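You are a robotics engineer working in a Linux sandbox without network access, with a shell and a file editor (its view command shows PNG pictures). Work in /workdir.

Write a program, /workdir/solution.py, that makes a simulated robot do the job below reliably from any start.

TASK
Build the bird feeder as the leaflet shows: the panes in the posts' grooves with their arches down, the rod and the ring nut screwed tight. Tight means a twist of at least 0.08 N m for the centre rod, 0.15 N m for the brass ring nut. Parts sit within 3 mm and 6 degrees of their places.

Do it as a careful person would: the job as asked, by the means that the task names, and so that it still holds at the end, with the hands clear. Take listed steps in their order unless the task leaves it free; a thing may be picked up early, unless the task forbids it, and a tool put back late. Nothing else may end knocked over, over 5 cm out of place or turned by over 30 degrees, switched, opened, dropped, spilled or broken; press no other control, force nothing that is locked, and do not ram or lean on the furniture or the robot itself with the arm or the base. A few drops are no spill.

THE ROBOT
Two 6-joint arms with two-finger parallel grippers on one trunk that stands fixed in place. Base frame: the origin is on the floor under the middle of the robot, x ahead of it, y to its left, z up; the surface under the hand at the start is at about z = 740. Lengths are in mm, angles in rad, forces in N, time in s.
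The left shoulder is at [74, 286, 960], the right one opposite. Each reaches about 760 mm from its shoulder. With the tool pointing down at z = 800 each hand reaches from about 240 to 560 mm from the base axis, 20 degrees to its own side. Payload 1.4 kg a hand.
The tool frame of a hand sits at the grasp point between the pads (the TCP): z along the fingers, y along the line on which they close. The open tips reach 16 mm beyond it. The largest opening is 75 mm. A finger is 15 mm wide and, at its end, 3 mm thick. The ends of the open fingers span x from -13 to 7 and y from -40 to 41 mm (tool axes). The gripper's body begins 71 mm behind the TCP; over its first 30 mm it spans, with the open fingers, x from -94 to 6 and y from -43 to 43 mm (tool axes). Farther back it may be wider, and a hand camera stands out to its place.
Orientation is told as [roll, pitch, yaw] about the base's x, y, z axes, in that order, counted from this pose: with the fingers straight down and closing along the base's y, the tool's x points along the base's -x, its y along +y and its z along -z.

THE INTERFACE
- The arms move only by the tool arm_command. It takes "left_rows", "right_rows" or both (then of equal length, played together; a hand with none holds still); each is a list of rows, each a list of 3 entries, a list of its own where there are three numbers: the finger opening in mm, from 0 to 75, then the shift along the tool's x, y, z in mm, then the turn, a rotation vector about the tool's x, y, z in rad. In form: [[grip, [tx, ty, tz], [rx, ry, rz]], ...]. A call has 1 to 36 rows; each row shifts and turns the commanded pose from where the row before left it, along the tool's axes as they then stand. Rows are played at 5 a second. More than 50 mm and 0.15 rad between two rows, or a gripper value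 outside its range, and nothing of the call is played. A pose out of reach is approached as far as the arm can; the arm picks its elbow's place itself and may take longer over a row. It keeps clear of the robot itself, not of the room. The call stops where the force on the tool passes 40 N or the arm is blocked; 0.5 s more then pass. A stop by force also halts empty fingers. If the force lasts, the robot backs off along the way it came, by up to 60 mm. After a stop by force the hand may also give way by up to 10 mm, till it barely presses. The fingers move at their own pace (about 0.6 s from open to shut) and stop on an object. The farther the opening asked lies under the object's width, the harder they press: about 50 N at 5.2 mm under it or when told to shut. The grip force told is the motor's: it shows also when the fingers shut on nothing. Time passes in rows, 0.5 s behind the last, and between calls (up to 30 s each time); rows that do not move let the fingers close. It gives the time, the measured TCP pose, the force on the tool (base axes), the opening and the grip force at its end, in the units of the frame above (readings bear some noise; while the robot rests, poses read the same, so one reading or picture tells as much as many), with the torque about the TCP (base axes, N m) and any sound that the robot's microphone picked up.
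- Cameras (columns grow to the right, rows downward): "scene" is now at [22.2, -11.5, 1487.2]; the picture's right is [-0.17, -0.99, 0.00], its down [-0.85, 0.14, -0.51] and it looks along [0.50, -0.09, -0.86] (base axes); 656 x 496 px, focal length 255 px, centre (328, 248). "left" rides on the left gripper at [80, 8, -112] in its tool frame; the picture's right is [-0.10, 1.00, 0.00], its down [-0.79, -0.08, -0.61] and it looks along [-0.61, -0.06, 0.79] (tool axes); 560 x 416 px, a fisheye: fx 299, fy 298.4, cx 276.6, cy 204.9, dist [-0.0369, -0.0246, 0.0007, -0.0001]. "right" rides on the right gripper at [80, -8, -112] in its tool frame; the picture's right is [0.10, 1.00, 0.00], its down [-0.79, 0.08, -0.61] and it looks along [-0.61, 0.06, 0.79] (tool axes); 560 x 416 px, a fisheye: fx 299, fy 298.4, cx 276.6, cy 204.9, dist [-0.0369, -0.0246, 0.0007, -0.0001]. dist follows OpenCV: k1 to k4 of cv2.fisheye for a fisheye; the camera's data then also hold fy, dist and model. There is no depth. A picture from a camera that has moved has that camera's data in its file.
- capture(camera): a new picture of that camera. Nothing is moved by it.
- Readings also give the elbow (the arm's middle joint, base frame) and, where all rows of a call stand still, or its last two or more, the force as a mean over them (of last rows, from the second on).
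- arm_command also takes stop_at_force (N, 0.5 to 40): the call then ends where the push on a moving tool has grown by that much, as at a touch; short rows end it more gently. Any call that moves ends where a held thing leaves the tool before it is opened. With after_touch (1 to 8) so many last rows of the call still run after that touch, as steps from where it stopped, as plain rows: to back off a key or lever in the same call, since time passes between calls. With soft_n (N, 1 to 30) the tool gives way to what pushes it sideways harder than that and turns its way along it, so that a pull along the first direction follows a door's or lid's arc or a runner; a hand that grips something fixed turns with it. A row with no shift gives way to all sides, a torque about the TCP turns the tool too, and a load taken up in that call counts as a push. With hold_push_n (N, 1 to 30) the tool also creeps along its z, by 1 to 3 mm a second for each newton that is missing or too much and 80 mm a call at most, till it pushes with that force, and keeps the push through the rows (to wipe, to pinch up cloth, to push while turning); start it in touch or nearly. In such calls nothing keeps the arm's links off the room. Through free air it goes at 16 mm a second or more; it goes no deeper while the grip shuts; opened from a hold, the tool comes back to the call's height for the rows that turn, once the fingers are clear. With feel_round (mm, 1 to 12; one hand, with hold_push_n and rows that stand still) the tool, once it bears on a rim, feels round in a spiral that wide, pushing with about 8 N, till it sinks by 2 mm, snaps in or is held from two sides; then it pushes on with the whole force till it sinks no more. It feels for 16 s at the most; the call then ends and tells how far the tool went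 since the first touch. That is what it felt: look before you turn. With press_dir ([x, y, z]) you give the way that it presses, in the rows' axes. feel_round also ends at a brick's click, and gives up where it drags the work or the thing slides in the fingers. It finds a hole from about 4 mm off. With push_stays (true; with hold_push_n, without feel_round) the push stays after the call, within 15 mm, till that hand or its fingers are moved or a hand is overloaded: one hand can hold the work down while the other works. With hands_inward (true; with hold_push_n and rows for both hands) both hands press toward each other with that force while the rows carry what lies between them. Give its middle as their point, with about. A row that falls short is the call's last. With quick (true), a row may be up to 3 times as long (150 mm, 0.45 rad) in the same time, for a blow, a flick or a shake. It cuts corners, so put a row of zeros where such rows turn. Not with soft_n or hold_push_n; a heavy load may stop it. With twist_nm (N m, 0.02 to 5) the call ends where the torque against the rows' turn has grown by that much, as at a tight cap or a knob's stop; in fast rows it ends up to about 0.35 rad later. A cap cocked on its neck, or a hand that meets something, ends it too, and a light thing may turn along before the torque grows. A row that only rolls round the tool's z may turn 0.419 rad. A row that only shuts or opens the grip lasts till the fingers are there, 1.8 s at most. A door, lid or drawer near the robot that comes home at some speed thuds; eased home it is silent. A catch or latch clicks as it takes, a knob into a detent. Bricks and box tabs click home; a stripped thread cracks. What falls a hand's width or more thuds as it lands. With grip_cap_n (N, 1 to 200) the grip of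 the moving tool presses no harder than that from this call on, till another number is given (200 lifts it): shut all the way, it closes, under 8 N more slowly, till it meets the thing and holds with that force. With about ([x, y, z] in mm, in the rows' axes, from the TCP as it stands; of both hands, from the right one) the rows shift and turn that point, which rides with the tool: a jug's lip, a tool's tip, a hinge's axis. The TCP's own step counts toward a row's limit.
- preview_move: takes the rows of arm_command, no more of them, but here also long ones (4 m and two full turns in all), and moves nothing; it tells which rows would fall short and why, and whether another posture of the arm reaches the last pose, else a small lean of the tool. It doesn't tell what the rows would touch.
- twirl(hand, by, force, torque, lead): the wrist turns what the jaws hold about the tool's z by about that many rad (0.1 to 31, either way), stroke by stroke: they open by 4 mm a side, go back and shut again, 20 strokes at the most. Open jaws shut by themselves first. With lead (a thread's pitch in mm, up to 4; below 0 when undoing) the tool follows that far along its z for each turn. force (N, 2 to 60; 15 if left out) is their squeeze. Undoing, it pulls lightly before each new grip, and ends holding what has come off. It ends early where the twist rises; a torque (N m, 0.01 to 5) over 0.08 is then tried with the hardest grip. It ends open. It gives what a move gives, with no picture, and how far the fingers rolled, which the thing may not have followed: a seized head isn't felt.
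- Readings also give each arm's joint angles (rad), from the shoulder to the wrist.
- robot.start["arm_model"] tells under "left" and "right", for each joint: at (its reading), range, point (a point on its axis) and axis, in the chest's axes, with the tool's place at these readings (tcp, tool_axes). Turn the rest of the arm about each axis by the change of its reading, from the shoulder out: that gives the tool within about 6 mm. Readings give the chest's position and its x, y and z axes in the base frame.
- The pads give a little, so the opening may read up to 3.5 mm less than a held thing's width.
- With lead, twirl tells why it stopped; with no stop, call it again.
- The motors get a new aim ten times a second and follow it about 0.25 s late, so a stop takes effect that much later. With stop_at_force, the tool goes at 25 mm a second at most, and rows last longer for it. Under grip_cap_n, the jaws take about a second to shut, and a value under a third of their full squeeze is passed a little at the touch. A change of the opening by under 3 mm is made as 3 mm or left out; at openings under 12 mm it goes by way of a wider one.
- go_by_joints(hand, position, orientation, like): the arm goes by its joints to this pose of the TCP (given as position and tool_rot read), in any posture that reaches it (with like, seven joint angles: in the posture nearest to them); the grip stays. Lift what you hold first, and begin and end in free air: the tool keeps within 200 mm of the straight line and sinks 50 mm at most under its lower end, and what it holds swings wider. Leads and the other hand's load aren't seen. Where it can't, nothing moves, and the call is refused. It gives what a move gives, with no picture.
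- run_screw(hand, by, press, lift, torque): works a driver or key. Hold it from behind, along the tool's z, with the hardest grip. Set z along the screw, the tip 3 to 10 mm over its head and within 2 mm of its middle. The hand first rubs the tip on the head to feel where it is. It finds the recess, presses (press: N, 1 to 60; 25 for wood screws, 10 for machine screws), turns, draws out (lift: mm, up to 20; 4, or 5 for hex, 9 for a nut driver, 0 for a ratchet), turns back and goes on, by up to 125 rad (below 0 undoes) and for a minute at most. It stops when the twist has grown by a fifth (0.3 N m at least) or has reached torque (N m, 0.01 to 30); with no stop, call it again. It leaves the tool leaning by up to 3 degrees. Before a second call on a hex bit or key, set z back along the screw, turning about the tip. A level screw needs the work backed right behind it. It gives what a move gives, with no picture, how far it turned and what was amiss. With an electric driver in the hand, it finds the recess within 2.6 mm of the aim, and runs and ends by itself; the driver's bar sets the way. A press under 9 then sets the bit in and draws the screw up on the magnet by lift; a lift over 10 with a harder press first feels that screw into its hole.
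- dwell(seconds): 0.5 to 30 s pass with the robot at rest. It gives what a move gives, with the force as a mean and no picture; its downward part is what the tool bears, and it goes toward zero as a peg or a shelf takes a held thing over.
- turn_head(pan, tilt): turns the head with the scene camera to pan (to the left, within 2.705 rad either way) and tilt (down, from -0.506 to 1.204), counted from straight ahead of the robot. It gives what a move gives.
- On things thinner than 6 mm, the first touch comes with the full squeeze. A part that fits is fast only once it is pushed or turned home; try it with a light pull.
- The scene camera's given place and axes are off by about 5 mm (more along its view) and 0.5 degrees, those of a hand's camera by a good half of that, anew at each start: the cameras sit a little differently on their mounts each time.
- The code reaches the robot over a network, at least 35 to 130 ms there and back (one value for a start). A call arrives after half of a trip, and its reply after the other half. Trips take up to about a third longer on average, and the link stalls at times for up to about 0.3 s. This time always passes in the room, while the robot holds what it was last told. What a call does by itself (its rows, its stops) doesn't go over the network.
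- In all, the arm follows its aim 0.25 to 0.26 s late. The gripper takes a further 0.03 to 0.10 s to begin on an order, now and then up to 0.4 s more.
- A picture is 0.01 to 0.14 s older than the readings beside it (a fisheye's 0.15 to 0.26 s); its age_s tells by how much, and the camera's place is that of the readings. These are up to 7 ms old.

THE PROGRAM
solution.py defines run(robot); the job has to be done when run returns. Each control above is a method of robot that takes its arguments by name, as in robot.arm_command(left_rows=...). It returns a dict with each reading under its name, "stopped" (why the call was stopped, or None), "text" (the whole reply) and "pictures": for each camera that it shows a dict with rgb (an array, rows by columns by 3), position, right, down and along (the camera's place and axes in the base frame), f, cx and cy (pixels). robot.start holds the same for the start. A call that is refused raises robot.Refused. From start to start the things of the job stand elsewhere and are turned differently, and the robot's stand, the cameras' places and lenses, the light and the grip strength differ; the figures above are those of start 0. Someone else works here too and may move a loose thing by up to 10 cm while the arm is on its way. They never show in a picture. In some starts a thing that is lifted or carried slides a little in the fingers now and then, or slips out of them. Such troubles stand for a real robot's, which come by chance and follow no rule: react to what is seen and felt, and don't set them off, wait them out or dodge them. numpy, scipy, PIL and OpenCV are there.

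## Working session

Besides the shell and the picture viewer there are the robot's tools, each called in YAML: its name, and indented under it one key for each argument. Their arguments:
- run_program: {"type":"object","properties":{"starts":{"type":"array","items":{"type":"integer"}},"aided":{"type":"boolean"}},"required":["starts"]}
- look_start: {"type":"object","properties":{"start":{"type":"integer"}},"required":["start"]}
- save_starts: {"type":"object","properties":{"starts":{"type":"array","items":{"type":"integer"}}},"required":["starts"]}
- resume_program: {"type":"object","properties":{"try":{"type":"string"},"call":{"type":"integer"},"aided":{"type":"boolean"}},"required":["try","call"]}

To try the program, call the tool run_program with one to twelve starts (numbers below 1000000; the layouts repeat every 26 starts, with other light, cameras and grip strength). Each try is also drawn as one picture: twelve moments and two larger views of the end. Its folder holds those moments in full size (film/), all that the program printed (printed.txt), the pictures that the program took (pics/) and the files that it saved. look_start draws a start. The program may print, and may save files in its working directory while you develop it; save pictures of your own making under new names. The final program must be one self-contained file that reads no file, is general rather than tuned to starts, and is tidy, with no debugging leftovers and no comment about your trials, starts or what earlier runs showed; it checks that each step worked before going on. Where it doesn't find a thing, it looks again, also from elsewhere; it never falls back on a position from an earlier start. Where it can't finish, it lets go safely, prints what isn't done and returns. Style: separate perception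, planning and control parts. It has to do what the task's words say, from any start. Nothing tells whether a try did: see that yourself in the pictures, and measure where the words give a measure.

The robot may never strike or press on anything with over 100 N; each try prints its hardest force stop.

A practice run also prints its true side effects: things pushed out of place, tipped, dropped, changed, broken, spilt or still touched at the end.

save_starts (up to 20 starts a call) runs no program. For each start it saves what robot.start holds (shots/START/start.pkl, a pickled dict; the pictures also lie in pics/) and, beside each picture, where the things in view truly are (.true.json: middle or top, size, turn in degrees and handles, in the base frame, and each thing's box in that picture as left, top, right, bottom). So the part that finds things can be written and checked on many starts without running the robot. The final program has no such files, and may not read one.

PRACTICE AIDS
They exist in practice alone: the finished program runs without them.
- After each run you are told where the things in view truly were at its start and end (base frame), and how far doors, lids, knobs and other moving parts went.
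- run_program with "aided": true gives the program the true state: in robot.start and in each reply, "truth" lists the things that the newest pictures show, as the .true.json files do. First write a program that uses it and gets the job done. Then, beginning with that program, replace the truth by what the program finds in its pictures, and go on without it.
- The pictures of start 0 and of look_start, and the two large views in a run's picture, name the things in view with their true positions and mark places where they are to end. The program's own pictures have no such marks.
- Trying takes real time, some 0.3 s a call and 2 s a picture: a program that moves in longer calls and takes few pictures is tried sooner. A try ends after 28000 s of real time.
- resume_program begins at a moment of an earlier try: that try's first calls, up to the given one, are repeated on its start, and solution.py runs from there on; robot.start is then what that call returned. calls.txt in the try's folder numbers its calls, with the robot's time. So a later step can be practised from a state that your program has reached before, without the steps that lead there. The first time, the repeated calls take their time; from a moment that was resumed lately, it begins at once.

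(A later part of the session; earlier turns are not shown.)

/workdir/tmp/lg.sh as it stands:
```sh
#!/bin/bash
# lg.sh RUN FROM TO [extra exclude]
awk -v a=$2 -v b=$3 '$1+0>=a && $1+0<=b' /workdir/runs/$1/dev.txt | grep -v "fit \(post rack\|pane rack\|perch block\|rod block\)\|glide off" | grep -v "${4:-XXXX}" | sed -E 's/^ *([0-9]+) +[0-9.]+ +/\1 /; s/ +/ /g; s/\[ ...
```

```bash
cd /workdir; grep -n "TROUBLE\|CHECKPOINT" runs/034_start44/dev.txt | awk '{$1="";print}' | cut -c1-110 | head -50; grep -n "TROUBLE\|CHECKPOINT" runs/034_start44/dev.txt | head -24 | cut -c1-60
```

```text
 21 53.4 CHECKPOINT step
 45 98.4 CHECKPOINT step
 175 431.9 CHECKPOINT rod
 209 490.3 CHECKPOINT cone
 238 541.5 CHECKPOINT cup
 266 590.3 CHECKPOINT cup
 291 635.7 CHECKPOINT post
 324 702.2 CHECKPOINT post
 350 747.7 CHECKPOINT post
 378 796.1 CHECKPOINT post
 413 858.4 CHECKPOINT pane
 448 918.6 CHECKPOINT pane
 500 1012.4 TROUBLE the pane doesn't sit in its place
 547 1100.0 TROUBLE the pane doesn't sit in its place
 616 1237.2 TROUBLE the pane doesn't sit in its place
 670 1344.7 CHECKPOINT pane
 722 1446.8 TROUBLE the pane doesn't sit in its place
 732 1467.6 TROUBLE the right arm stopped: stopped in row 6 (right hand): the held thing left the tool; the co
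 773 1541.9 TROUBLE the right arm stopped: stopped in row 4 (right hand): the held thing left the tool; the co
 827 1630.6 CHECKPOINT pane
 899 1827.6 TROUBLE the pane wasn't seen in front of the fingers
 904 1841.1 TROUBLE the pane wasn't seen in front of the fingers
 916 1871.1 TROUBLE the pane wasn't seen in front of the fingers
 924 1887.7 TROUBLE the pane wasn't seen in front of the fingers
 954 1965.1 CHECKPOINT frame
 978 2020.7 CHECKPOINT post
 991 2051.2 TROUBLE the post wasn't seen in front of the fingers
 2177.6 CHECKPOINT post
 2244.3 CHECKPOINT post
 2322.0 CHECKPOINT pane
 2467.8 CHECKPOINT pane
 2690.0 CHECKPOINT frame
 2732.9 CHECKPOINT post
 2764.6 TROUBLE the fingers shut to 0 mm on the pane
 2804.0 TROUBLE the pane slipped out of the fingers
 2932.8 CHECKPOINT post
 2997.7 CHECKPOINT post
 3149.7 CHECKPOINT post
 3228.9 CHECKPOINT post
 3295.3 CHECKPOINT post
 3379.6 CHECKPOINT pane
 3400.9 TROUBLE the left arm stopped: stopped in row 4 (left hand): the held thing left the tool; the commande
 3570.5 CHECKPOINT pane
 3693.2 CHECKPOINT pane
 3786.5 CHECKPOINT pane
 3831.4 TROUBLE the frame wasn't seen in front of the fingers
 3878.6 CHECKPOINT frame
 3951.1 CHECKPOINT perch
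 3998.9 CHECKPOINT perch
 4092.7 CHECKPOINT perch
29:  21   53.4  CHECKPOINT step
58:  45   98.4  CHECKPOINT step
241: 175  431.9  CHECKPOINT rod
318: 209  490.3  CHECKPOINT cone
392: 238  541.5  CHECKPOINT cup
451: 266  590.3  CHECKPOINT cup
516: 291  635.7  CHECKPOINT post
594: 324  702.2  CHECKPOINT post
654: 350  747.7  CHECKPOINT post
714: 378  796.1  CHECKPOINT post
801: 413  858.4  CHECKPOINT pane
884: 448  918.6  CHECKPOINT pane
1024: 500 1012.4     TROUBLE the pane doesn't sit in its pla
1143: 547 1100.0     TROUBLE the pane doesn't sit in its pla
1294: 616 1237.2     TROUBLE the pane doesn't sit in its pla
1417: 670 1344.7  CHECKPOINT pane
1538: 722 1446.8     TROUBLE the pane doesn't sit in its pla
1555: 732 1467.6      TROUBLE the right arm stopped: stopped
1629: 773 1541.9      TROUBLE the right arm stopped: stopped
1753: 827 1630.6  CHECKPOINT pane
1941: 899 1827.6     TROUBLE the pane wasn't seen in front o
1956: 904 1841.1     TROUBLE the pane wasn't seen in front o
1990: 916 1871.1     TROUBLE the pane wasn't seen in front o
2009: 924 1887.7     TROUBLE the pane wasn't seen in front o
```

```bash
cd /workdir/tmp; ./lg.sh 034_start44 414 548 "fit base"
```

```text
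414 close_on right[10 -0 100]z[-0.68 0 -0.73] pane
414 READY parks right
417 fit pane R n74 sh0.93/0.82 su2 d[-0.1 0.4 0.1][-23 1 -0]
420 grip (0,200.00) right tcp[450.3 -352.1 842.9] gap2.0 F 50.1 M 0.01 -0.03 spring 0.0
423 fit pane R n78 sh0.90/0.81 su2 d[-0.3 0.2 1.4][1 -2 1]
423 fit pane R n78 sh0.90/0.81 su2 d[-0.3 0.2 1.4][1 -2 1]
423 approach
425 fit pane R n77 sh0.71/0.65 su3 d[0.8 -0.1 -0.5][1 -2 -1]
425 fit pane R n77 sh0.71/0.65 su3 d[0.8 -0.1 -0.5][1 -2 -1]
425 fit+ pane R n62 sh0.71/0.63 su10 d[24.6 0.1 -3.5][13 -207 43]
425 fit pane R n78 sh0.70/0.64 su1 d[0.5 -0 -0.2][0 -2 -0]
425 fit post R n34 sh0.72/0.73 su1 d[-0.1 0 -0.2][-1 -1 1]
427 fit pane L n82 sh0.89/0.85 su2 d[-1.8 0.7 -1 ][2 8 1]
427 fit pane L n82 sh0.89/0.85 su2 d[-1.8 0.7 -1 ][2 8 1]
427 fit pane L n82 sh0.89/0.85 su0 d[0 0.2 -0 ][1 -0 1]
427 fit post L n67 sh0.81/0.75 su1 d[-0 0 0.2][-1 -0 0]
427 fit post L n109 sh0.80/0.78 su2 d[-0.3 0 -0.2][0 1 -11]
427 -> None h 138.9 err[0.62 0.82][6 3 0] bias[0 0 0]
427 descend 117.50
428 -> None h 114.1 err[2.71 -1.31][-3 -8 -1] bias[-1 0.8 0 ]
428 align 102.50 [0 0]
432 fit pane R n77 sh0.77/0.70 su2 d[0.3 -0.3 0.2][-2 0 -3]
432 fit pane R n77 sh0.77/0.70 su2 d[0.3 -0.3 0.2][-2 0 -3]
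432 fit pane R n77 sh0.77/0.70 su1 d[0.2 -0.1 0.1][0 0 -0]
432 fit post R n51 sh0.89/0.83 su1 d[0.3 0.1 0 ][-0 0 -1]
433 fit pane L n87 sh0.92/0.90 su2 d[-0.2 -0.1 -0.5][1 3 -0]
433 fit pane L n87 sh0.92/0.90 su2 d[-0.2 -0.1 -0.5][1 3 -0]
433 fit pane L n87 sh0.92/0.90 su0 d[-0 -0 -0.1][0 1 -0]
433 fit post L n63 sh0.81/0.79 su0 d[0 -0 -0][-1 0 -0]
433 fit post L n100 sh0.78/0.74 su2 d[-0.3 -0 0.1][0 -0 -7]
433 -> None h 101.3 err[0.61 -0.08][-4 -1 -4] bias[-1.8 2.5 2.8]
433 check_hold
433 SHOWN pane 0.92
433 probe 100.00
436 -> True h 94.8 err[-0.92 -0.69][-1 2 -3] bias[-1.8 2.5 2.8]
436 run_in_grooves
436 descend 90.00
437 -> None h 90.2 err[0.19 -1.22][-3 1 -4] bias[-1.9 3.2 2.8]
438 descend 45
440 -> None h 46.9 err[-0.09 -0.14][4 0 -2] bias[-1.1 2.3 2.7]
442 -> None h 47.0 err[0.6 0.01][3 -1 -4] bias[-1.1 2.3 2.7]
442 descend 1.00
444 -> None h 2.9 err[0.74 -0.86][2 -1 -4] bias[-1.4 2.7 2.7]
444 leave
444 let_go right 3.00
445 grip (11.00) right tcp[380.5 20.7 866.7] gap10.9 F 0.1 M -0.02 0.01 spring 0.0
447 fit pane L n17 sh0.74/0.77 su0 d[0 -0.1 -0.1][2 -1 3]
447 fit post L n67 sh0.79/0.74 su0 d[-0 0.2 0 ][-0 0 0]
447 fit post L n76 sh0.13/0.08 su2 d[-0.5 0.3 0 ][-0 -0 19]
448 fit pane R n15 sh0.71/0.77 su1 d[0 -0.3 0.2][4 1 3]
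448 fit post R n24 sh0.67/0.60 su0 d[0.1 -0 -0 ][0 -0 -1]
448 fit post R n68 sh0.42/0.33 su1 d[-0.1 0.5 0 ][-1 -0 -1]
448 -> None h 0.1 err[-0.23 -0.37][6 0 -2] bias[-1.4 2.7 2.7]
448 CHECKPOINT pane
448 advance
448 install (pane,pane)
448 bring pane ([-45 0 25])
448 take right[10 -0 100]z[-0.68 0 -0.73] pane
449 close_on right[10 -0 100]z[-0.68 0 -0.73] pane
449 READY parks right
452 fit pane R n68 sh0.89/0.80 su2 d[-0 0.6 0.1][-18 6 -5]
455 grip (0,200.00) right tcp[490.2 -351.7 843.6] gap2.0 F 49.9 M -0.03 0.04 spring -0.0
458 fit pane R n80 sh0.90/0.80 su4 d[-2.3 -0.2 2.1][-3 11 -0]
458 fit pane R n80 sh0.90/0.80 su4 d[-2.3 -0.2 2.1][-3 11 -0]
458 approach
460 fit pane R n68 sh0.85/0.78 su2 d[0.6 0.1 -0.3][2 -3 -2]
460 fit pane R n68 sh0.85/0.78 su2 d[0.6 0.1 -0.3][2 -3 -2]
460 fit pane R n68 sh0.85/0.78 su1 d[0.5 0 -0.1][1 -3 -1]
460 fit post R n41 sh0.00/0.00 su0 d[0 0 0][0 0 0]
462 fit pane L n38 sh0.75/0.79 su1 d[-1.1 -0 -1.6][1 0 -1]
462 fit pane L n38 sh0.75/0.79 su1 d[-1.1 -0 -1.6][1 0 -1]
462 fit pane L n37 sh0.74/0.76 su0 d[-0.1 -0 -0 ][0 1 -1]
462 fit post L n61 sh0.55/0.62 su1 d[-0.2 0.2 0.1][-0 -0 -2]
462 fit post L n74 sh0.47/0.38 su14 d[-0.2 -1.4 -0.1][5 -1 17]
462 -> None h 137.9 err[-2.12 4.06][12 -0 -1] bias[0 0 0]
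462 descend 117.50
463 -> None h 117.2 err[-0.56 0.66][4 0 -2] bias[0.3 -0.4 0 ]
463 align 102.50 [0 0]
465 fit pane R n60 sh0.85/0.78 su2 d[0.1 0.1 0.2][4 -2 -0]
465 fit pane R n60 sh0.85/0.78 su2 d[0.1 0.1 0.2][4 -2 -0]
465 fit pane R n60 sh0.85/0.78 su1 d[0 -0.1 0.1][1 -0 0]
465 fit post R n1 sh0.14/0.36 su0 d[-0.1 -0 -0.1][0 -1 0]
465 fit post R n53 sh0.08/0.07 su0 d[0.1 0 0 ][0 0 -7]
466 fit pane L n60 sh0.85/0.85 su2 d[0.3 -0.2 -0.2][0 -4 -1]
466 fit pane L n60 sh0.85/0.85 su2 d[0.3 -0.2 -0.2][0 -4 -1]
466 fit pane L n60 sh0.85/0.85 su0 d[0.1 -0.1 -0 ][0 -1 -0]
466 fit post L n55 sh0.49/0.48 su1 d[-0.1 0.1 0.1][-0 -0 -2]
466 fit post L n71 sh0.51/0.40 su11 d[-0.2 -1.3 -0.1][4 -0 1]
469 fit pane R n63 sh0.86/0.78 su1 d[0 -0.1 0.1][1 -0 0]
469 fit pane R n63 sh0.86/0.78 su1 d[0 -0.1 0.1][1 -0 0]
469 fit pane R n63 sh0.87/0.80 su0 d[0 -0.1 0.1][0 -0 0]
469 fit post R n52 sh0.07/0.06 su0 d[0.1 -0 0 ][0 0 0]
470 fit pane L n60 sh0.80/0.80 su1 d[-0.1 -0.2 -0.1][0 -2 -1]
470 fit pane L n60 sh0.80/0.80 su1 d[-0.1 -0.2 -0.1][0 -2 -1]
470 fit pane L n60 sh0.80/0.80 su0 d[-0 -0.1 -0 ][0 -1 -1]
470 fit post L n56 sh0.53/0.58 su0 d[-0 0 0.1][-0 -0 -2]
470 fit post L n73 sh0.48/0.39 su6 d[-0.1 -0.3 -0 ][4 -0 12]
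470 -> None h 103.7 err[-0.51 -0.01][3 -2 -3] bias[-1.7 0.3 0.4]
470 check_hold
470 SHOWN pane 0.87
470 probe 100.00
473 -> True h 93.7 err[-1.05 0.05][0 4 -4] bias[-1.7 0.3 0.4]
473 run_in_grooves
473 descend 90.00
474 -> None h 90.0 err[-0.57 -0.07][1 3 -3] bias[-1.4 0.4 0.4]
475 descend 45
477 -> None h 44.6 err[-0.09 1.18][-3 4 -5] bias[-1.2 -0.1 0.4]
479 -> None h 44.8 err[0.36 0.67][-2 4 -2] bias[-1.2 -0.1 0.4]
479 descend 1.00
481 -> None h 3.4 err[-3.96 -6.13][-24 20 1] bias[0.8 1.9 -1.3]
481 leave
481 let_go right 3.00
482 grip (11.00) right tcp[325.8 -13 864.5] gap10.9 F 0.0 M 0.01 0.0 spring 0.01
484 fit pane L n17 sh0.09/0.09 su1 d[0 0.4 0.3][-4 1 -7]
484 fit post L n40 sh0.67/0.66 su0 d[-0.1 0.1 0 ][0 1 8]
484 fit post L n75 sh0.11/0.07 su1 d[0.1 0.5 0 ][0 -0 20]
485 fit+ base R n102 sh0.57/0.61 su0 d[0.8 0.7 0 ][0 -1 -4]
485 fit pane R n8 sh0.00/0.00 su0 d[0 0 0][0 0 0]
485 fit post R n65 sh0.90/0.84 su11 d[0.2 -0.5 0.1][-2 -0 81]
485 fit post R n24 sh0.07/0.06 su0 d[0 0 0][-0 0 -0]
488 fit pane R n20 sh0.00/0.00 su0 d[0 0 0][-0 -0 -0]
488 fit post R n80 sh0.92/0.88 su2 d[0.3 0.1 -0.2][1 -0 15]
488 fit post R n51 sh0.00/0.00 su0 d[0 0 0][0 0 0]
490 fit pane R n19 sh0.00/0.00 su0 d[0 0 0][0 0 0]
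490 fit post R n48 sh0.85/0.85 su1 d[0.1 0 0.2][0 -1 2]
490 fit post R n32 sh0.03/0.02 su0 d[0 0.1 0 ][-0 0 -4]
490 find pane right
490 track_down pane
494 LIKELY pane 2 shots share 0.88 merit 134 lead 61 [344 -39 791] [0 -0.98 0.19]
500 LIKELY pane 5 shots share 0.92 merit 356 lead 170 [344 -39 790] [-0 -0.98 0.18]
500 TROUBLE the pane doesn't sit in its place
500 SAY Trying again: the pane doesn't sit in its place
500 advance
500 install (pane,pane)
500 bring pane ([-45 0 25])
500 take right[22 -0 101]z[-0.3 0 -0.96] pane
500 close_on right[22 -0 101]z[-0.3 0 -0.96] pane
502 fit+ base R n45 sh0.69/0.69 su2 d[-4.8 3.3 -0.2][-1 -1 6]
502 fit pane R n69 sh0.75/0.67 su1 d[0.9 0.6 -0.8][-0 2 -15]
505 grip (0,200.00) right tcp[328.5 -92.7 798.7] gap2.0 F 49.7 M 0.0 -0.01 spring -0.03
508 fit pane R n26 sh0.78/0.77 su0 d[-0.2 0.2 0 ][4 4 -6]
508 fit pane R n26 sh0.78/0.77 su0 d[-0.2 0.2 0 ][4 4 -6]
508 approach
510 fit pane R n52 sh0.78/0.71 su2 d[3 -0.1 -0.3][-1 -29 7]
510 fit pane R n52 sh0.78/0.71 su2 d[3 -0.1 -0.3][-1 -29 7]
510 fit pane R n53 sh0.78/0.71 su0 d[1.1 -0 0 ][-1 -11 0]
510 fit post R n50 sh0.27/0.20 su11 d[0.1 0.8 -0 ][-2 0 -9]
510 fit post R n49 sh0.00/0.00 su0 d[0.2 0 0 ][-0 0 2]
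512 fit pane L n80 sh0.79/0.75 su0 d[-1.6 -0.2 -0.4][0 10 1]
512 fit pane L n80 sh0.79/0.75 su0 d[-1.6 -0.2 -0.4][0 10 1]
512 fit pane L n80 sh0.79/0.75 su0 d[-0 -0.1 0 ][0 0 0]
512 fit post L n84 sh0.07/0.05 su1 d[-0.2 -0 -0 ][-0 -0 2]
512 fit post L n98 sh0.16/0.12 su2 d[0.5 -0.7 0.1][0 -0 12]
512 -> None h 140.5 err[1.23 3 ][-9 -15 6] bias[0 0 0]
512 descend 117.50
513 -> None h 117.9 err[2.17 -1.26][-4 -2 2] bias[-1 0.8 0 ]
513 align 102.50 [0 0]
516 fit pane R n47 sh0.83/0.76 su1 d[0.2 -0 -0.1][-1 0 -4]
516 fit pane R n47 sh0.83/0.76 su1 d[0.2 -0 -0.1][-1 0 -4]
516 fit pane R n48 sh0.83/0.76 su0 d[0.2 0 -0.1][0 0 -1]
516 fit post R n76 sh0.33/0.31 su0 d[0.1 0 0.1][-0 1 -0]
516 fit post R n57 sh0.00/0.00 su0 d[-0 0 0][-0 -0 -0]
517 fit pane L n78 sh0.82/0.81 su0 d[-0.1 -0 -0.1][1 0 0]
517 fit pane L n78 sh0.82/0.81 su0 d[-0.1 -0 -0.1][1 0 0]
517 fit pane L n78 sh0.81/0.80 su0 d[-0.1 0 -0 ][0 0 0]
517 fit post L n81 sh0.09/0.07 su0 d[-0.1 -0 -0 ][0 -0 2]
517 fit post L n91 sh0.18/0.22 su0 d[-0.1 0 0 ][-0 -0 -9]
517 -> None h 103.2 err[0.49 0.02][1 2 -2] bias[-1 0 -1.3]
517 check_hold
517 SHOWN pane 0.83
517 probe 100.00
520 -> True h 94.6 err[-0.46 -0.35][1 2 -3] bias[-1 0 -1.3]
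520 run_in_grooves
520 descend 90.00
521 -> None h 90.0 err[0 0.24][2 0 -3] bias[-1 -0.1 -1.3]
522 descend 45
524 -> None h 46.0 err[0.01 -1.06][-4 4 -3] bias[-1.5 1.5 -1.3]
526 -> None h 46.3 err[0.61 -1.5 ][-4 4 0] bias[-1.5 1.5 -1.3]
526 descend 1.00
528 -> None h 2.0 err[-1 -0.66][-4 5 0] bias[-1.3 1.4 -1.3]
528 leave
528 let_go right 3.00
529 grip (11.00) right tcp[315.6 -14.4 867.8] gap10.9 F 0.1 M 0.01 -0.05 spring 0.01
531 fit+ base L n80 sh0.69/0.65 su0 d[-0.4 0 -0.2][-0 -0 -1]
531 fit pane L n29 sh0.34/0.48 su4 d[-0.3 1.1 0.5][-3 -1 13]
531 fit post L n84 sh0.07/0.05 su0 d[-0.1 -0 -0 ][0 -0 2]
531 fit post L n46 sh0.13/0.14 su0 d[-0.2 0.1 0 ][0 -0 9]
532 fit pane R n6 sh0.00/0.00 su0 d[0 0 0][0 0 0]
532 fit post R n76 sh0.30/0.24 su3 d[0.2 0.8 0 ][0 0 -26]
532 fit post R n43 sh0.12/0.10 su0 d[-0.4 0 -0 ][-0 0 -16]
535 fit pane R n21 sh0.15/0.14 su5 d[-0.1 1 -0.1][-7 1 48]
535 fit post R n81 sh0.06/0.04 su1 d[0.2 -0.4 -0 ][0 0 -7]
535 fit post R n33 sh0.05/0.04 su0 d[-0.3 -0 -0 ][-0 0 -6]
537 fit pane R n25 sh0.03/0.03 su0 d[-0 -0.1 0.2][2 2 7]
537 fit post R n53 sh0.02/0.01 su0 d[-0.1 -0 -0 ][0 -0 -1]
537 fit post R n68 sh0.24/0.20 su0 d[0 -0.1 0 ][-1 0 3]
537 find pane right
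537 track_down pane
541 LIKELY pane 2 shots share 0.87 merit 158 lead 76 [342 -42 791] [0 -0.98 0.18]
547 LIKELY pane 5 shots share 0.91 merit 383 lead 179 [342 -42 791] [-0 -0.99 0.17]
547 TROUBLE the pane doesn't sit in its place
547 SAY Trying again: the pane doesn't sit in its place
547 advance
547 install (pane,pane)
547 bring pane ([-45 0 25])
547 take right[22 -0 101]z[-0.3 0 -0.96] pane
547 close_on right[22 -0 101]z[-0.3 0 -0.96] pane
```

```bash
cd /workdir/tmp; cat dv.py; OMP_NUM_THREADS=1 python3 dv.py 034_start44 433 441 447 448 462 465
```

```text
import sys,cv2,numpy as np,glob,os
run=sys.argv[1]; ims=[]
have=sorted(int(os.path.basename(f)[:4]) for f in glob.glob(f'/workdir/runs/{run}/dv/[0-9]*.jpg'))
for n in sys.argv[2:]:
    n=min(have,key=lambda k:abs(k-int(n)-.1))
    im=cv2.imread(f'/workdir/runs/{run}/dv/{n:04d}.jpg')
    im=np.ascontiguousarray(im[::-1,::-1]) if im.shape[1]==840 else cv2.resize(im,(840,624))
    cv2.putText(im,str(n),(5,20),0,.7,(255,255,255),2); ims.append(im)
while len(ims)%2 and len(ims)>1: ims.append(ims[0]*0)
im=np.vstack([np.hstack(ims[i:i+2]) for i in range(0,len(ims),2)])
if len(ims)>2: im=cv2.resize(im,None,fx=.75,fy=.75,interpolation=cv2.INTER_AREA)
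cv2.imwrite('/workdir/tmp/o.png',im)
```

View /workdir/tmp/o.png

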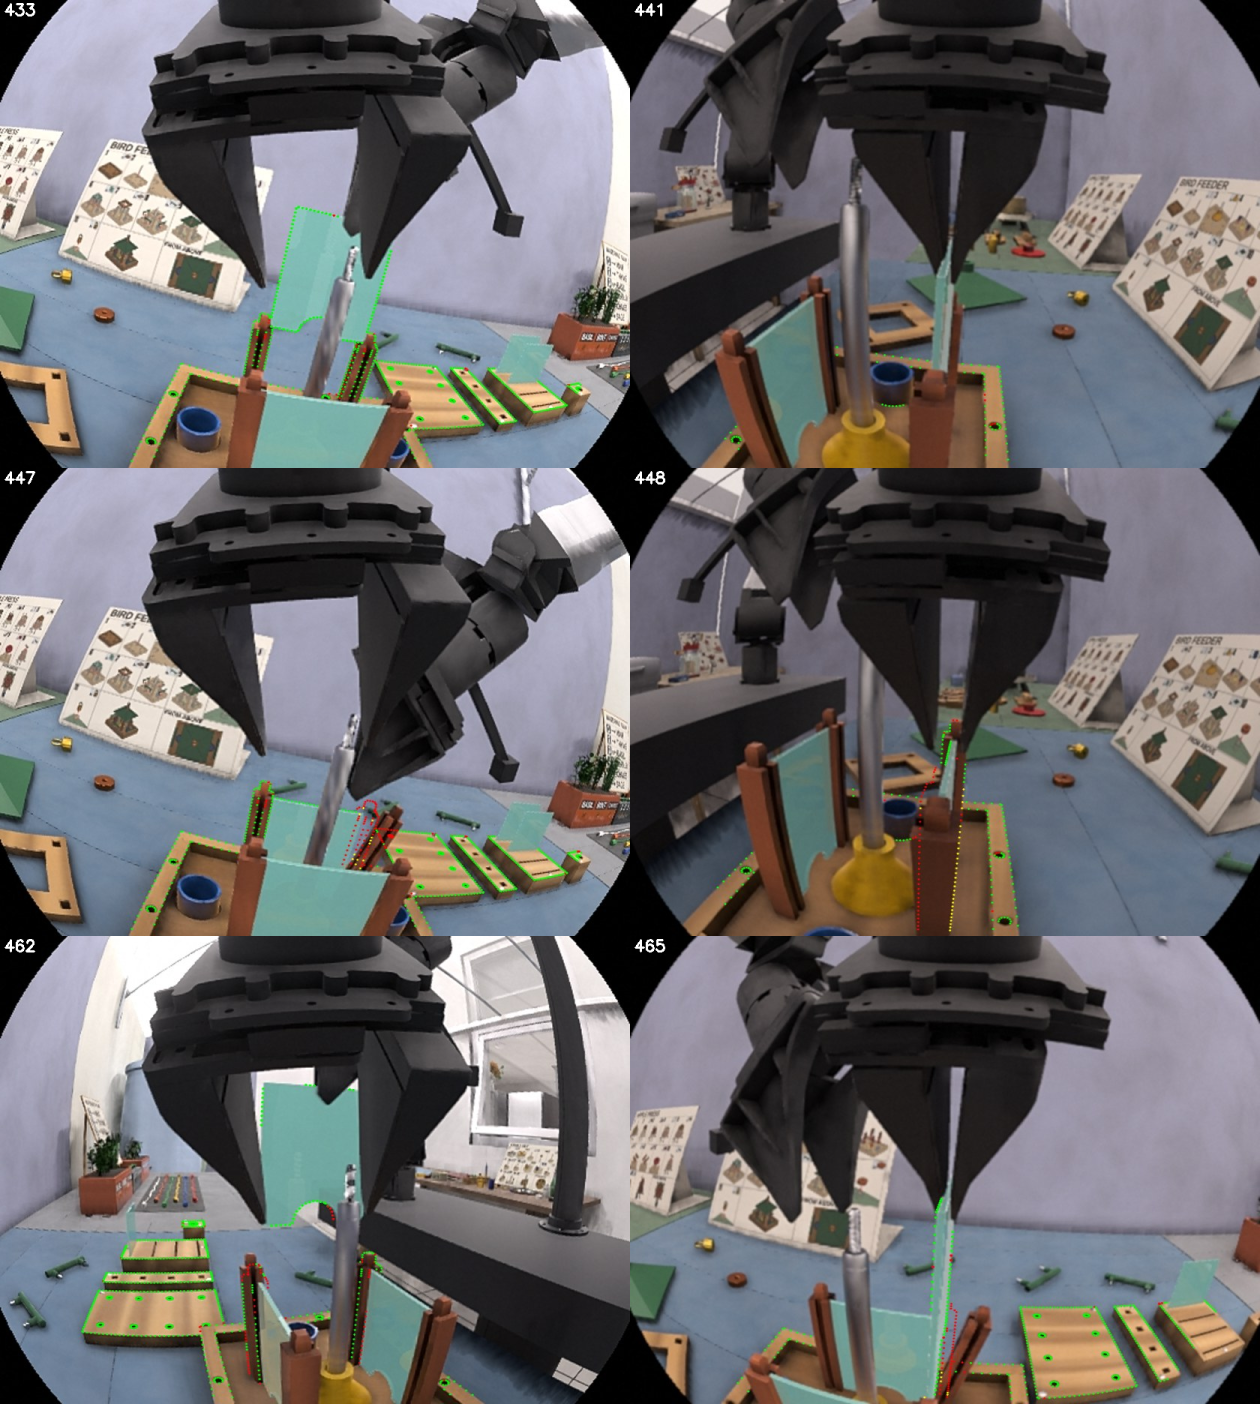

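```bash
cd /workdir/tmp; cat rd.py; OMP_NUM_THREADS=1 python3 rd.py 034_start44 right 433 447; ./lg.sh 034_start44 436 447; python3 - <<'E'
import cv2,numpy as np
ims=[]
for n in (433,442,447):
    im=cv2.imread(f'/workdir/runs/034_start44/dv/{n:04d}.jpg')[::-1,::-1]
    ims.append(cv2.resize(im[280:624,280:640],None,fx=1.3,fy=1.3,interpolation=cv2.INTER_CUBIC))
cv2.imwrite('o.png',np.hstack(ims))
E
```

```text
import sys
from lib import *
L=load(sys.argv[1]); side=sys.argv[2]
for i in range(int(sys.argv[3]),int(sys.argv[4])+1):
    n,a,r=L[i][:3]
    if side+'_position' in r: print(i,len(a.get(side+'_rows',[])),np.round(r[side+'_position'],1),np.round(r[side+'_tool_rot'],3),'F',np.round(r[side+'_force']),'gap',r[side+'_finger_gap'],'cmd',np.round(np.sum([x[1] for x in a.get(side+'_rows',[[0,[0,0,0]]])],0),1),(r.get('stopped') or '')[:20])
434 2 [386.5  19.1 963.5] [-0.004 -0.745  1.626] F [0. 1. 1.] gap 2.0 cmd [2.  0.3 2.6] 
435 2 [386.3  19.  961.5] [-0.004 -0.745  1.626] F [ 0. -1.  1.] gap 2.0 cmd [1.8 0.  1.9] 
436 2 [386.3  19.1 958.9] [-0.005 -0.745  1.628] F [ 0. -0.  0.] gap 2.0 cmd [1.8 0.  1.9] 
437 2 [385.9  18.1 954.3] [-0.004 -0.745  1.626] F [-0.  1. -1.] gap 2.0 cmd [2.4 0.  2.6] 
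438 11 [388.3  17.2 954.5] [-0.007 -0.74   1.628] F [-0.  1. -0.] gap 2.0 cmd [ 0.3 -2.5 -2. ] 
439 7 [388.4  19.7 926.4] [-0.012 -0.744  1.634] F [0. 0. 2.] gap 2.0 cmd [19.9  2.3 23.8] 
440 4 [386.3  18.5 910.7] [-0.012 -0.744  1.634] F [-0.  0.  0.] gap 2.0 cmd [11.1  1.3 11. ] 
443 7 [386.6  19.1 882.5] [-0.011 -0.744  1.632] F [ 1.  0. -0.] gap 2.0 cmd [18.8  0.6 20.9] 
444 4 [385.5  18.1 866.5] [-0.011 -0.744  1.632] F [ 0. -0.  1.] gap 2.0 cmd [11.1  0.4 11.5] 
445 1 [385.6  17.9 866.3] [-0.011 -0.744  1.632] F [-0.  1.  1.] gap 10.9 cmd [0. 0. 0.] 
446 4 [386.5  -6.4 891.2] [-0.005 -0.745  1.627] F [0. 1. 0.] gap 10.9 cmd [ -1.5   0.8 -39.8] 
436 -> True h 94.8 err[-0.92 -0.69][-1 2 -3] bias[-1.8 2.5 2.8]
436 run_in_grooves
436 descend 90.00
437 -> None h 90.2 err[0.19 -1.22][-3 1 -4] bias[-1.9 3.2 2.8]
438 descend 45
440 -> None h 46.9 err[-0.09 -0.14][4 0 -2] bias[-1.1 2.3 2.7]
441 fit base R n80 sh0.87/0.86 su3 d[0.8 0.1 -0.2][-1 -1 3]
442 fit base L n100 sh0.92/0.91 su1 d[0.1 0.2 -0.1][0 0 0]
442 -> None h 47.0 err[0.6 0.01][3 -1 -4] bias[-1.1 2.3 2.7]
442 descend 1.00
444 -> None h 2.9 err[0.74 -0.86][2 -1 -4] bias[-1.4 2.7 2.7]
444 leave
444 let_go right 3.00
445 grip (11.00) right tcp[380.5 20.7 866.7] gap10.9 F 0.1 M -0.02 0.01 spring 0.0
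447 fit base L n90 sh0.89/0.87 su0 d[0.1 0.1 -0 ][-0 -0 0]
447 fit pane L n17 sh0.74/0.77 su0 d[0 -0.1 -0.1][2 -1 3]
447 fit post L n67 sh0.79/0.74 su0 d[-0 0.2 0 ][-0 0 0]
447 fit post L n76 sh0.13/0.08 su2 d[-0.5 0.3 0 ][-0 -0 19]
```

View /workdir/tmp/o.png

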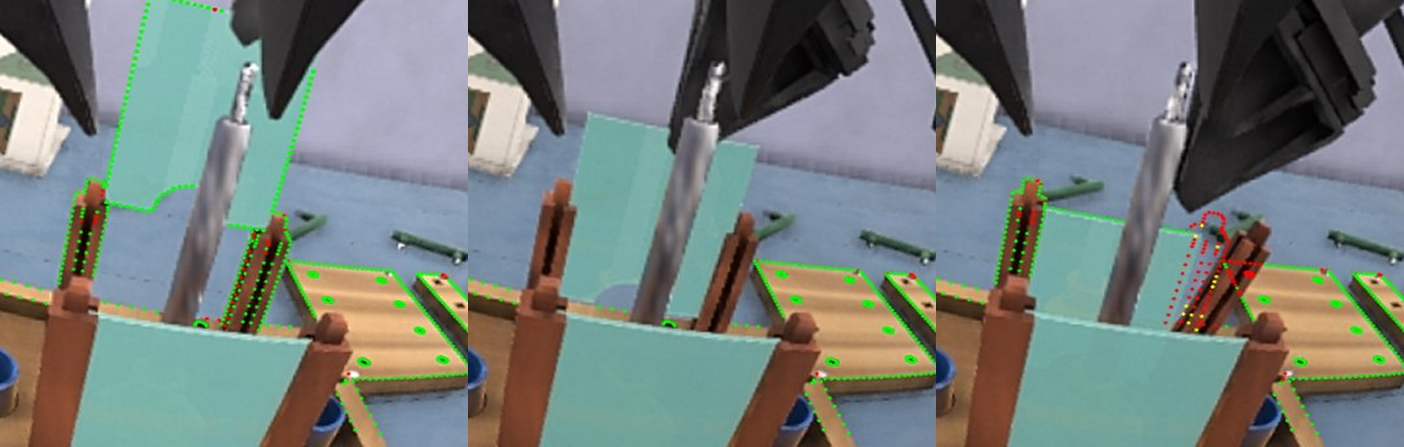

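```bash
cd /workdir; cat src/j_grasp.py
```

```text
# ======================================================================================================================
# Planning: grasps
# ======================================================================================================================

BACK_OFF, TAKE_GAP, LEAVE_GAP, TURN_GAP, LIFT, TIPS_OVER = 35.0, 12.0, 8.0, 22.0, 12.0, 4.0
STROKE_STEP = 0.08


class Hold:
    """A way to hold a thing: the arm, the tool's pose in the thing's frame, and the width between the pads.

    The hand may come in with a slight lean, which the thing takes on as the fingers shut, and may at last press down
    by some mm. A rough hold is askew, and only serves to get a thing out of a tight place.
    """

    def __init__(self, arm, grasp, width, lean=0.0, press=0.0, rough=False):
        self.arm, self.grasp, self.width, self.lean, self.press, self.rough = arm, grasp, width, turn(X * lean), press, rough

    def tool(self, thing, back=0.0):
        return thing.world() @ self.grasp @ self.lean @ shift(0, 0, -back)


def strain(room):
    """The cost of a posture that keeps so far from the limits."""
    return np.where(room > 0.03, 0.06 / np.maximum(room, 0.03), np.inf)


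def tightness(clearance):
    return np.where(clearance > 0, 1 / (1 + np.maximum(clearance, 0) / 2), np.inf)


def still_room(world, without=()):
    """The obstacles that stay when the arms are out of the way."""
    nodes = [thing for thing in world.things if thing not in without and not world.holder(thing)]
    return Room(nodes + world.zones + [world.plate])


def grasp_costs(arm, room, kind, t, grasps, gaps, rise, past_it=True):
    """The cost of each grasp for taking or leaving a thing at pose t, from where it is lifted by rise.

    The hand has to come in along its z with the given gap, clear of all else and, with past_it, of the thing.
    """
    tools, gaps = (t @ grasps).reshape(-1, 4, 4), np.broadcast_to(gaps, grasps.shape[:-2]).ravel()
    stages = [tools, tools @ shift(0, 0, -BACK_OFF), moved_by(tools, rise * Z)]
    stages += [moved_by(tools, height * Z) for height in np.arange(35, rise - 10, 35)]
    postures, margins = arm.inverse(stages, 1)
    costs = strain(margins.min(0))
    with_thing = Room(room.nodes + [Node(t, None, kind.shape)]) if past_it else room
    for i, stage in enumerate(postures):
        rows = np.flatnonzero(np.isfinite(costs))
        if len(rows):
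            cost = tightness((with_thing if i < 2 else room).clearance(arm, stage[rows], gaps[rows]))
            costs[rows] += cost if i == 0 else 0.3 * cost
    return costs.reshape(grasps.shape[:-2])


def all_grasps(kind):
    """A kind's grasps in each of its spins."""
    return kind.spins[:, None] @ kind.grasps


def take_costs(world, thing, without=()):
    """The cost of each of a thing's grasps for each arm, and the lean that they call for: none, if there is a choice."""
    kind, room, choices = thing.kind, still_room(world, (thing, *without)), []
    neighbours = Room([node for node in room.nodes if not node.hangs_on(thing.parent)])
    for lean in (0.0, 0.09, -0.09) if kind is PANE else (0.0,):
        grasps = all_grasps(kind) @ turn(X * lean)
        costs = np.array([grasp_costs(arm, room, kind, thing.world(), grasps, kind.widths + TAKE_GAP, thing.depth + LIFT)
                          for arm in world.arms])
        for arm, table in zip(world.arms, costs):
            spin, i = np.nonzero(np.isfinite(table))
            shut = hand_parts(arm, thing.world() @ grasps[spin, i], kind.widths[i])
            table[spin, i] += np.clip(2 - np.min([neighbours.gaps(*part) for part in shut], 0) / 4, 0, 3)
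        choices.append((costs + kind.costs + 5 * abs(lean), lean))
        if choices[0][0].min() < 2:
            break
    return min(choices, key=lambda choice: choice[0].min())


def seat_costs(world, arm, thing, seat, grasps, widths):
    """The cost of each of some grasps for putting a thing into a seat, in each of the spins that it may have there."""
    kind = thing.kind
    t = world.base.world() @ seat @ shift(0, 0, kind.fall)
    costs = grasp_costs(arm, still_room(world, [thing]), kind, t, kind.seat_spins[:, None] @ grasps,
                        widths + LEAVE_GAP, kind.entry - kind.fall + LIFT, False)
    if kind.thread:
        onward = np.maximum.accumulate([np.roll(costs, i, 0) for i in range(9)])
        costs = onward[2] + 0.25 * np.isinf(onward).sum(0)
    return costs


def cheapest(costs):
    return np.unravel_index(np.argmin(costs), np.shape(costs))


def plan_seating(world, arm, seats):
    """The cheapest of some seats for what an arm holds: (cost, seat, the thing's pose in it)."""
    thing = arm.held
    costs = [seat_costs(world, arm, thing, seat, inv(thing.t)[None], arm.gap)[:, 0] for seat in seats]
    i, spin = cheapest(costs)
    return costs[i][spin], seats[i], seats[i] @ thing.kind.seat_spins[spin]


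def seating_options(world, arm, thing, seats):
    """The cost of each of a kind's grasps for putting a thing in the best of some seats."""
    kind = thing.kind
    return np.min([seat_costs(world, arm, thing, seat, kind.grasps, kind.widths) for seat in seats], (0, 1))


def plan_stroke(room, arm, thing, tool, gap):
    """The postures that turn a tool clockwise round an upright thing, as far as it goes."""
    angles = np.arange(0, 3.5, STROKE_STEP)
    postures, margins = arm.inverse([spun(tool, thing.world()[:3, 3], -angle) for angle in angles])
    clear = room.clearance(arm, postures, gap)
    bad = (margins < 0.031) | (clear < min(1, clear[0] - 1)) | np.r_[False, np.abs(np.diff(postures, axis=0)).max(1) > 0.5]
    return postures[:max(bad.argmax(), 1)] if bad.any() else postures


def plan_screwing(world, thing):
    """The hold on a thing that stands on its thread from which the longest strokes can be made."""
    thread, room, choices = thing.kind.thread, still_room(world, [thing]), []
    for arm, spin in itertools.product(world.arms, spins(24)):
        tool = thing.world() @ spin @ thread.grasp
        postures = plan_stroke(room, arm, thing, tool, thread.width + TURN_GAP)
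        cost = 3 * strain(arm.room(postures)).max() + 5 * (arm.inverse(tool @ shift(0, 0, -BACK_OFF))[1] < 0.01)
        if len(postures) > 6 and np.isfinite(cost):
            choices.append((cost - len(postures), Hold(arm, spin @ thread.grasp, thread.width)))
    if not choices:
        raise Trouble("no way to turn the " + thing.name)
    return min(choices, key=first)[1]


def arm_nodes(arm, q, gap):
    """An arm's parts as they would stand in some posture."""
    frames = arm.frames(q[None])
    parts = hand_parts(arm, frames[6], gap) + [(arm.joints[i].shape, frames[i]) for i in (1, 2, 3)]
    return [Node(poses[0], None, shape) for shape, poses in parts]


def hands_apart(hold, taker, grasps, widths):
    """How far a second hand keeps from one that holds a thing, while the one comes in and the other leaves."""
    tools = np.array([hold.grasp, hold.grasp @ shift(0, 0, -BACK_OFF / 2)])
    parts = hand_parts(hold.arm, tools, [hold.width, hold.width + LEAVE_GAP])
    giver = Room([Node(t, None, shape) for shape, poses in parts for t in poses])
    return np.min([giver.gaps(shape, poses) for back in (0, BACK_OFF / 2)
                   for shape, poses in hand_parts(taker, grasps @ shift(0, 0, -back), widths + TAKE_GAP)], 0)


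def plan_hand_over(world, thing, hold, wishes, rng):
    """Where and how the other hand takes a thing over; wishes are the costs of the kind's grasps for it.

    Gives (cost, the giver's posture, the taker's hold), or None.
    """
    kind, giver, taker = thing.kind, hold.arm, world.other(hold.arm)
    spin, index = np.nonzero(np.broadcast_to(np.isfinite(wishes), all_grasps(kind).shape[:2]))
    if not len(index):
        return None
    grasps, widths = all_grasps(kind)[spin, index], kind.widths[index]
    costs = (wishes + kind.costs + kind.shallow)[index] + 3 * tightness(hands_apart(hold, taker, grasps, widths) - 2) - 0.4
    costs += 1 + grasps[:, :3, 2] @ hold.grasp[:3, 2]
    best = np.argsort(costs)[:min(40, np.isfinite(costs).sum())]
    if not len(best):
        return None
    grasps, widths, costs = grasps[best], widths[best], costs[best]

    count = 500
    tools = np.tile(pose(), (count, 1, 1))
    tools[:, :3, 3] = rng.uniform((280, -220, 850), (580, 220, 1080), (count, 3))
    angles = rng.uniform((-2.0, 0.0, -2.0), (0.3, 1.7, 2.0), (count, 3)) * (giver.side, -1, 1)
    tools[:, :3, :3] = Rotation.from_euler("ZYZ", angles).as_matrix() @ TOOL_DOWN
    giving, margins = giver.inverse([tools, tools @ shift(0, 0, -BACK_OFF)], 1)
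    away = np.linalg.norm(tools[:, :2, 3] - world.base.world()[:2, 3], axis=1)
    own = strain(margins.min(0)) + np.clip((190 - away) / 100, 0, 1) + (tools[:, 2, 3] - 850) / 400
    room = still_room(world, [thing])
    rows = np.flatnonzero(np.isfinite(own))
    rows = rows[room.clearance(giver, giving[0, rows], hold.width, (kind.shape, inv(hold.grasp))) > 20]
    taken = (tools[rows] @ inv(hold.grasp))[:, None] @ grasps
    taking, margins = taker.inverse([taken, taken @ shift(0, 0, -BACK_OFF)], 1)
    total = own[rows, None] + costs + strain(margins.min(0))
    for i, j in zip(*np.unravel_index(np.argsort(total, None)[:min(60, np.isfinite(total).sum())], total.shape)):
        limbs = Room(arm_nodes(giver, giving[0, rows[i]], hold.width)[4:] + room.nodes)
        if limbs.clearance(taker, taking[:, i, j], widths[j] + TAKE_GAP).min() > 20:
            return total[i, j], giving[0, rows[i]], Hold(taker, grasps[j], widths[j])
    return None


def relay_options(world, arm, thing, wishes):
    """The cost of each of a kind's grasps for the other hand, if an arm is then to take the thing back as it wishes."""
    kind, costs = thing.kind, [np.full(len(wishes), np.inf)]
    for spin, i in itertools.product(kind.spins[::len(kind.spins) // 4 + 1], np.argsort(wishes + kind.costs)[:18:3]):
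        if np.isfinite(wishes[i]):
            hold = Hold(arm, spin @ kind.grasps[i], kind.widths[i])
            apart = hands_apart(hold, world.other(arm), kind.grasps, kind.widths)
            costs.append(wishes[i] + 1 + kind.grasps[:, :3, 2] @ hold.grasp[:3, 2] + tightness(apart - 4))
    return np.min(costs, 0)


def plan_take(world, thing, seats, rng):
    """How to take a thing: so that it can go straight to a seat, else by a hand-over, else anyhow. None if not at all."""
    kind = thing.kind
    takes, lean = take_costs(world, thing)
    takes += rng.uniform(0, 0.4 * min(thing.misses, 3), takes.shape)

    def hold(choice):
        return Hold(world.arms[choice[0]], all_grasps(kind)[choice[1:]], kind.widths[choice[2]], lean, kind.presses[choice[2]])

    if not np.isfinite(takes).any():
        return None
    if seats:
        wishes = np.array([seating_options(world, arm, thing, seats) for arm in world.arms])
        direct = takes + wishes[:, None]
        if direct.min() < 4.5:
            return hold(cheapest(direct))
        choices = [(direct.min(), cheapest(direct))]
        onward = [relay_options(world, arm, thing, wish) for arm, wish in zip(world.arms, wishes)][::-1]
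        varied = takes + rng.uniform(0, 0.5, takes.shape) + np.minimum(onward, 9)[:, None]
        for choice in zip(*np.unravel_index(np.argsort(varied, None)[:min(6, np.isfinite(takes).sum())], takes.shape)):
            over = plan_hand_over(world, thing, hold(choice), wishes[1 - choice[0]], rng)
            if over:
                choices.append((takes[choice] + over[0], choice))
        if np.isfinite(min(choices, key=first)[0]):
            return hold(min(choices, key=first)[1])
        takes += np.where(np.isfinite(wishes.min(1)), 0, 2)[:, None, None]
    return hold(cheapest(takes))


def plan_rough_take(world, thing, rng):
    """A rough hold on a thing that lies within easy reach but where none of its grasps has room; or None."""
    kind, t, room, count = thing.kind, thing.world(), still_room(world, [thing]), 30000
    index, changes = rng.choice(np.flatnonzero(kind.presses == 0), count), rng.uniform(-1, 1, (count, 4))
    askew = turned_by(pose(), changes[:, :3] * (0.55, 0.15, 0.45), vec(1, 0, 13))
    grasps = rng.choice(kind.spins, count) @ kind.grasps[index] @ moved_by(askew, np.outer(1.5 * changes[:, 3] - 1, Z))
    rows = np.flatnonzero((t @ grasps)[:, 2, 2] < -0.4)[:5000]
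    costs = kind.costs[index[rows]] + np.linalg.norm(changes[rows, :3] * (2, 0, 2), axis=1) - 0.5 * changes[rows, 3]
    costs = [costs + grasp_costs(arm, room, kind, t, grasps[rows], kind.widths[index[rows]] + TAKE_GAP, thing.depth + LIFT)
             + (np.inf if norm((thing.middle() - arm.foot)[:2]) > 600 else 0) for arm in world.arms]
    if not np.isfinite(costs).any():
        return None
    arm, row = cheapest(costs)
    return Hold(world.arms[arm], grasps[rows[row]], kind.widths[index[rows[row]]], rough=True)


def plan_pairing(world, things, seats):
    """The seat for the first of some like things, chosen so that all of them can be put in with the least trouble."""
    kind = things[0].kind
    takes = np.array([take_costs(world, thing, things[:i])[0].min(1) for i, thing in enumerate(things)])
    puts = np.array([[seating_options(world, arm, things[0], [seat]) for arm in world.arms] for seat in seats])
    direct = (takes[:, None] + puts).min((2, 3))
    handed = 4 + (takes.min(2)[:, None] + (puts + kind.costs).min(2)[:, ::-1]).min(2)
    costs = np.minimum(np.minimum(direct, handed), 15)
    order = min(itertools.permutations(range(len(seats)), len(things)), key=lambda way: costs[range(len(way)), way].sum())
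    return seats[order[0]]


def plan_spot(world, arm, keep_off, rng):
    """A free place on the table, in easy reach, where an arm can put down what it holds; keep_off is a Room.

    Where the hand can't get so low, the thing is set down on its edge, to tip over from there.
    """
    thing, room = arm.held, still_room(world, [arm.held])
    brink, grasp = 25 + thing.shape.radius, inv(thing.t)
    spots = rng.uniform((215, world.sides[0] + brink, -PI), (620, world.sides[1] - brink, PI), (3000, 3))
    spots = np.array([flat(x, y, TABLE, yaw) for x, y, yaw in spots])
    rests = [rest @ spin for rest, _ in thing.kind.rests for spin in thing.kind.spins]
    rest = min(rests, key=lambda t: (t @ grasp)[2, 2].round(1))
    for tip in np.arange(0, 1.6, 0.25):
        poses = spots @ thing.kind.resting(turn(tip * unit(cross((rest @ grasp)[:3, 2], -Z))) @ rest)
        costs = strain(arm.inverse(poses @ grasp, 1)[1])
        poses, costs = poses[np.isfinite(costs)], costs[np.isfinite(costs)]
        costs += np.linalg.norm(poses[:, :2, 3] - thing.middle()[:2], axis=1) / 300
        costs += np.maximum(np.linalg.norm(poses[:, :2, 3] - arm.foot[:2], axis=1) - 380, 0) / 100
        free = np.minimum(room.gaps(thing.shape, poses), keep_off.gaps(thing.shape, poses))
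        costs += np.where(free > 13, (Room.FAR - free) / 5, np.inf)
        for i in np.argsort(costs)[:min(100, np.isfinite(costs).sum())]:
            if grasp_costs(arm, room, thing.kind, moved_by(poses[i], 3 * Z), grasp[None], arm.gap + 16, 40, False)[0] < 3:
                return poses[i]
    raise Trouble("no free place for the " + thing.name)


def height_of(thing):
    return carry(thing.world(), thing.shape.corners)[:, 2].max() - TABLE


def nearer_arm(world, point):
    return min(world.arms, key=lambda arm: norm(point - arm.foot))


def plan_pull(world, arm, thing):
    """The way over the table to where an arm gets at a thing more easily: not too far out, and clear of others."""
    room, t = still_room(world, [thing]), thing.world()
    pulls = (spins(24)[:, None, :3, 0] * vec(25, 45, 70, 100, 130)[:, None]).reshape(-1, 3)
    gaps = np.array([room.gaps(thing.shape, moved_by(t, share * pulls)) for share in np.linspace(0, 1, 9)])
    ends = thing.middle() + pulls
    costs = np.abs(np.linalg.norm((ends - arm.foot)[:, :2], axis=1) - 380) + 0.3 * np.linalg.norm(pulls, axis=1) - 4 * gaps[-1]
    costs += 30 * np.maximum(np.minimum(gaps[0], 9) - 1 - gaps.min(0), 0)
    costs += np.maximum((280, world.sides[0] + 40) - ends[:, :2], 0).sum(1)
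    return pulls[costs.argmin()]


def leaning_tools(arm, point, leans, count, rng):
    """Tool poses that lean from an arm towards a point, by an angle in some range, and are rolled anyhow."""
    angles = rng.uniform((-0.6, -leans[1], -PI), (0.6, -leans[0], PI), (count, 3))
    angles[:, 0] += math.atan2(*(point - arm.foot)[1::-1])
    tools = np.tile(pose(), (count, 1, 1))
    tools[:, :3, :3] = Rotation.from_euler("ZYZ", angles).as_matrix() @ TOOL_DOWN
    return tools


def rear_of(thing, back):
    """The place on the table just behind the middle of a thing."""
    outline = carry(thing.world(), thing.shape.beads[:, :3])
    middle = outline.mean(0)
    behind = ((outline - middle) @ back + thing.shape.beads[:, 3])[np.abs(cross(outline - middle, back)[:, 2]) < 15]
    return vec(*middle[:2], TABLE) + behind.max(initial=0) * back


def plan_sweep(arm, rooms, tools, costs, way, gap, load=None):
    """The best of some tool poses to come down to and to go along a way from: (cost, pose, the clear part of the way).

    The first of two Rooms counts for coming down, the other for going along.
    """
    shares = np.linspace(min(35 / norm(way), 1), 1, 4)
    postures, margins = arm.inverse([moved_by(tools, by) for by in (30 * Z, 0 * Z, *np.outer(shares, way))], 1)
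    costs = costs + strain(margins[:3].min(0))
    rows = np.argsort(costs)[:min(len(tools) // 3, np.isfinite(costs).sum())]
    if not len(rows):
        return np.inf, None, way
    clear = np.array([rooms[i > 1].clearance(arm, stage[rows], gap, load) for i, stage in enumerate(postures)])
    stages = np.maximum.accumulate(3 * tightness(clear) + strain(margins[:, rows]))[2:]
    costs = costs[rows] + stages + 2 * (1 - shares[:, None])
    length, row = cheapest(costs)
    return costs[length, row], tools[rows[row]], shares[length] * way


def plan_draw(world, arm, thing, rng):
    """How the tips of a shut hand draw a thing along, from just over where they touch; gives what plan_sweep does.

    They go down behind it, or on top of one that is thin or has a hollow there.
    """
    pull, count, rooms = plan_pull(world, arm, thing), 2000, [still_room(world, [thing])] * 2
    if thing.kind in (PANE, WASHER, NUT, CONE, CUP):
        beads = carry(thing.world(), thing.shape.beads[:, :3])
        costs = np.linalg.norm((beads - beads.mean(0))[:, :2], axis=1) / 5 + (beads[:, 2].max() - beads[:, 2]) / 2
        chosen = rng.choice(np.argsort(costs)[:40], count)
        points, costs, way = beads[chosen], costs[chosen], pull + 10 * unit(pull)
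    else:
        leads, rooms[0] = rng.uniform(5, 20, count), still_room(world)
        points, costs, way = rear_of(thing, -unit(pull)) - np.outer(leads, unit(pull)), leads / 10, pull + 20 * unit(pull)
    tools = leaning_tools(arm, thing.middle(), (0.0, 1.15), count, rng)
    tips = np.array(FINGERTIP) @ tools[:, :3, :3].transpose(0, 2, 1)
    tools[:, :3, 3] = points + TIPS_OVER * Z - tips[np.arange(count), tips[..., 2].argmin(1)]
    return plan_sweep(arm, rooms, tools, costs + tools[:, 2, 2], way, 0.0)


def plan_rake(world, hold, stick, thing, rng):
    """How a part in a hand goes down behind a thing and draws it nearer; gives what plan_sweep does."""
    arm, beads, count, load = hold.arm, stick.shape.beads, 600, (stick.shape, inv(hold.grasp))
    pull = plan_pull(world, arm, thing)
    back = -unit(pull)
    rear = rear_of(thing, back)
    tools = leaning_tools(arm, rear, (0.4, 1.7), count, rng)
    points = carry(load[1], beads[:, :3]) @ tools[:, :3, :3].transpose(0, 2, 1)
    low = (points[..., 2] - beads[:, 3]).argmin(1)
    tips = points[np.arange(count), low]
    tools[:, :3, 3] = rear + 2.5 * Z + 12 * back + beads[low, 3:] * (back + Z) - tips
    costs = np.maximum((points @ back).max(1) - tips @ back - 8, 0) / 10 + (TABLE + 100 - tools[:, 2, 3]) / 40
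    rooms = still_room(world, [stick]), still_room(world, [stick, thing])
    return plan_sweep(arm, rooms, tools, costs, pull - 12 * back, hold.width, load)


def plan_stick(world, thing, rng):
    """Another loose part, and the hold on it, with which a thing can be raked; or None."""
    choices = [(np.inf, None, None)]
    for stick in world.of_kind(PERCH, NUT):
        if stick is not thing and stick.seat is None and not thing.parent and min(choices, key=first)[0] > 3:
            kind, takes = stick.kind, take_costs(world, stick)[0]
            takes += rng.uniform(0, 0.3, takes.shape) - np.abs(kind.grasps[:, 0, 3]) / 60
            for arm, costs in zip(world.arms, takes):
                for i in zip(*np.unravel_index(np.argsort(costs, None)[:min(5, np.isfinite(costs).sum())], costs.shape)):
                    hold = Hold(arm, all_grasps(kind)[i], kind.widths[i[1]])
                    choices.append((costs[i] + plan_rake(world, hold, stick, thing, rng)[0], stick, hold))
    cost, stick, hold = min(choices, key=first)
    return (stick, hold) if np.isfinite(cost) else None
```

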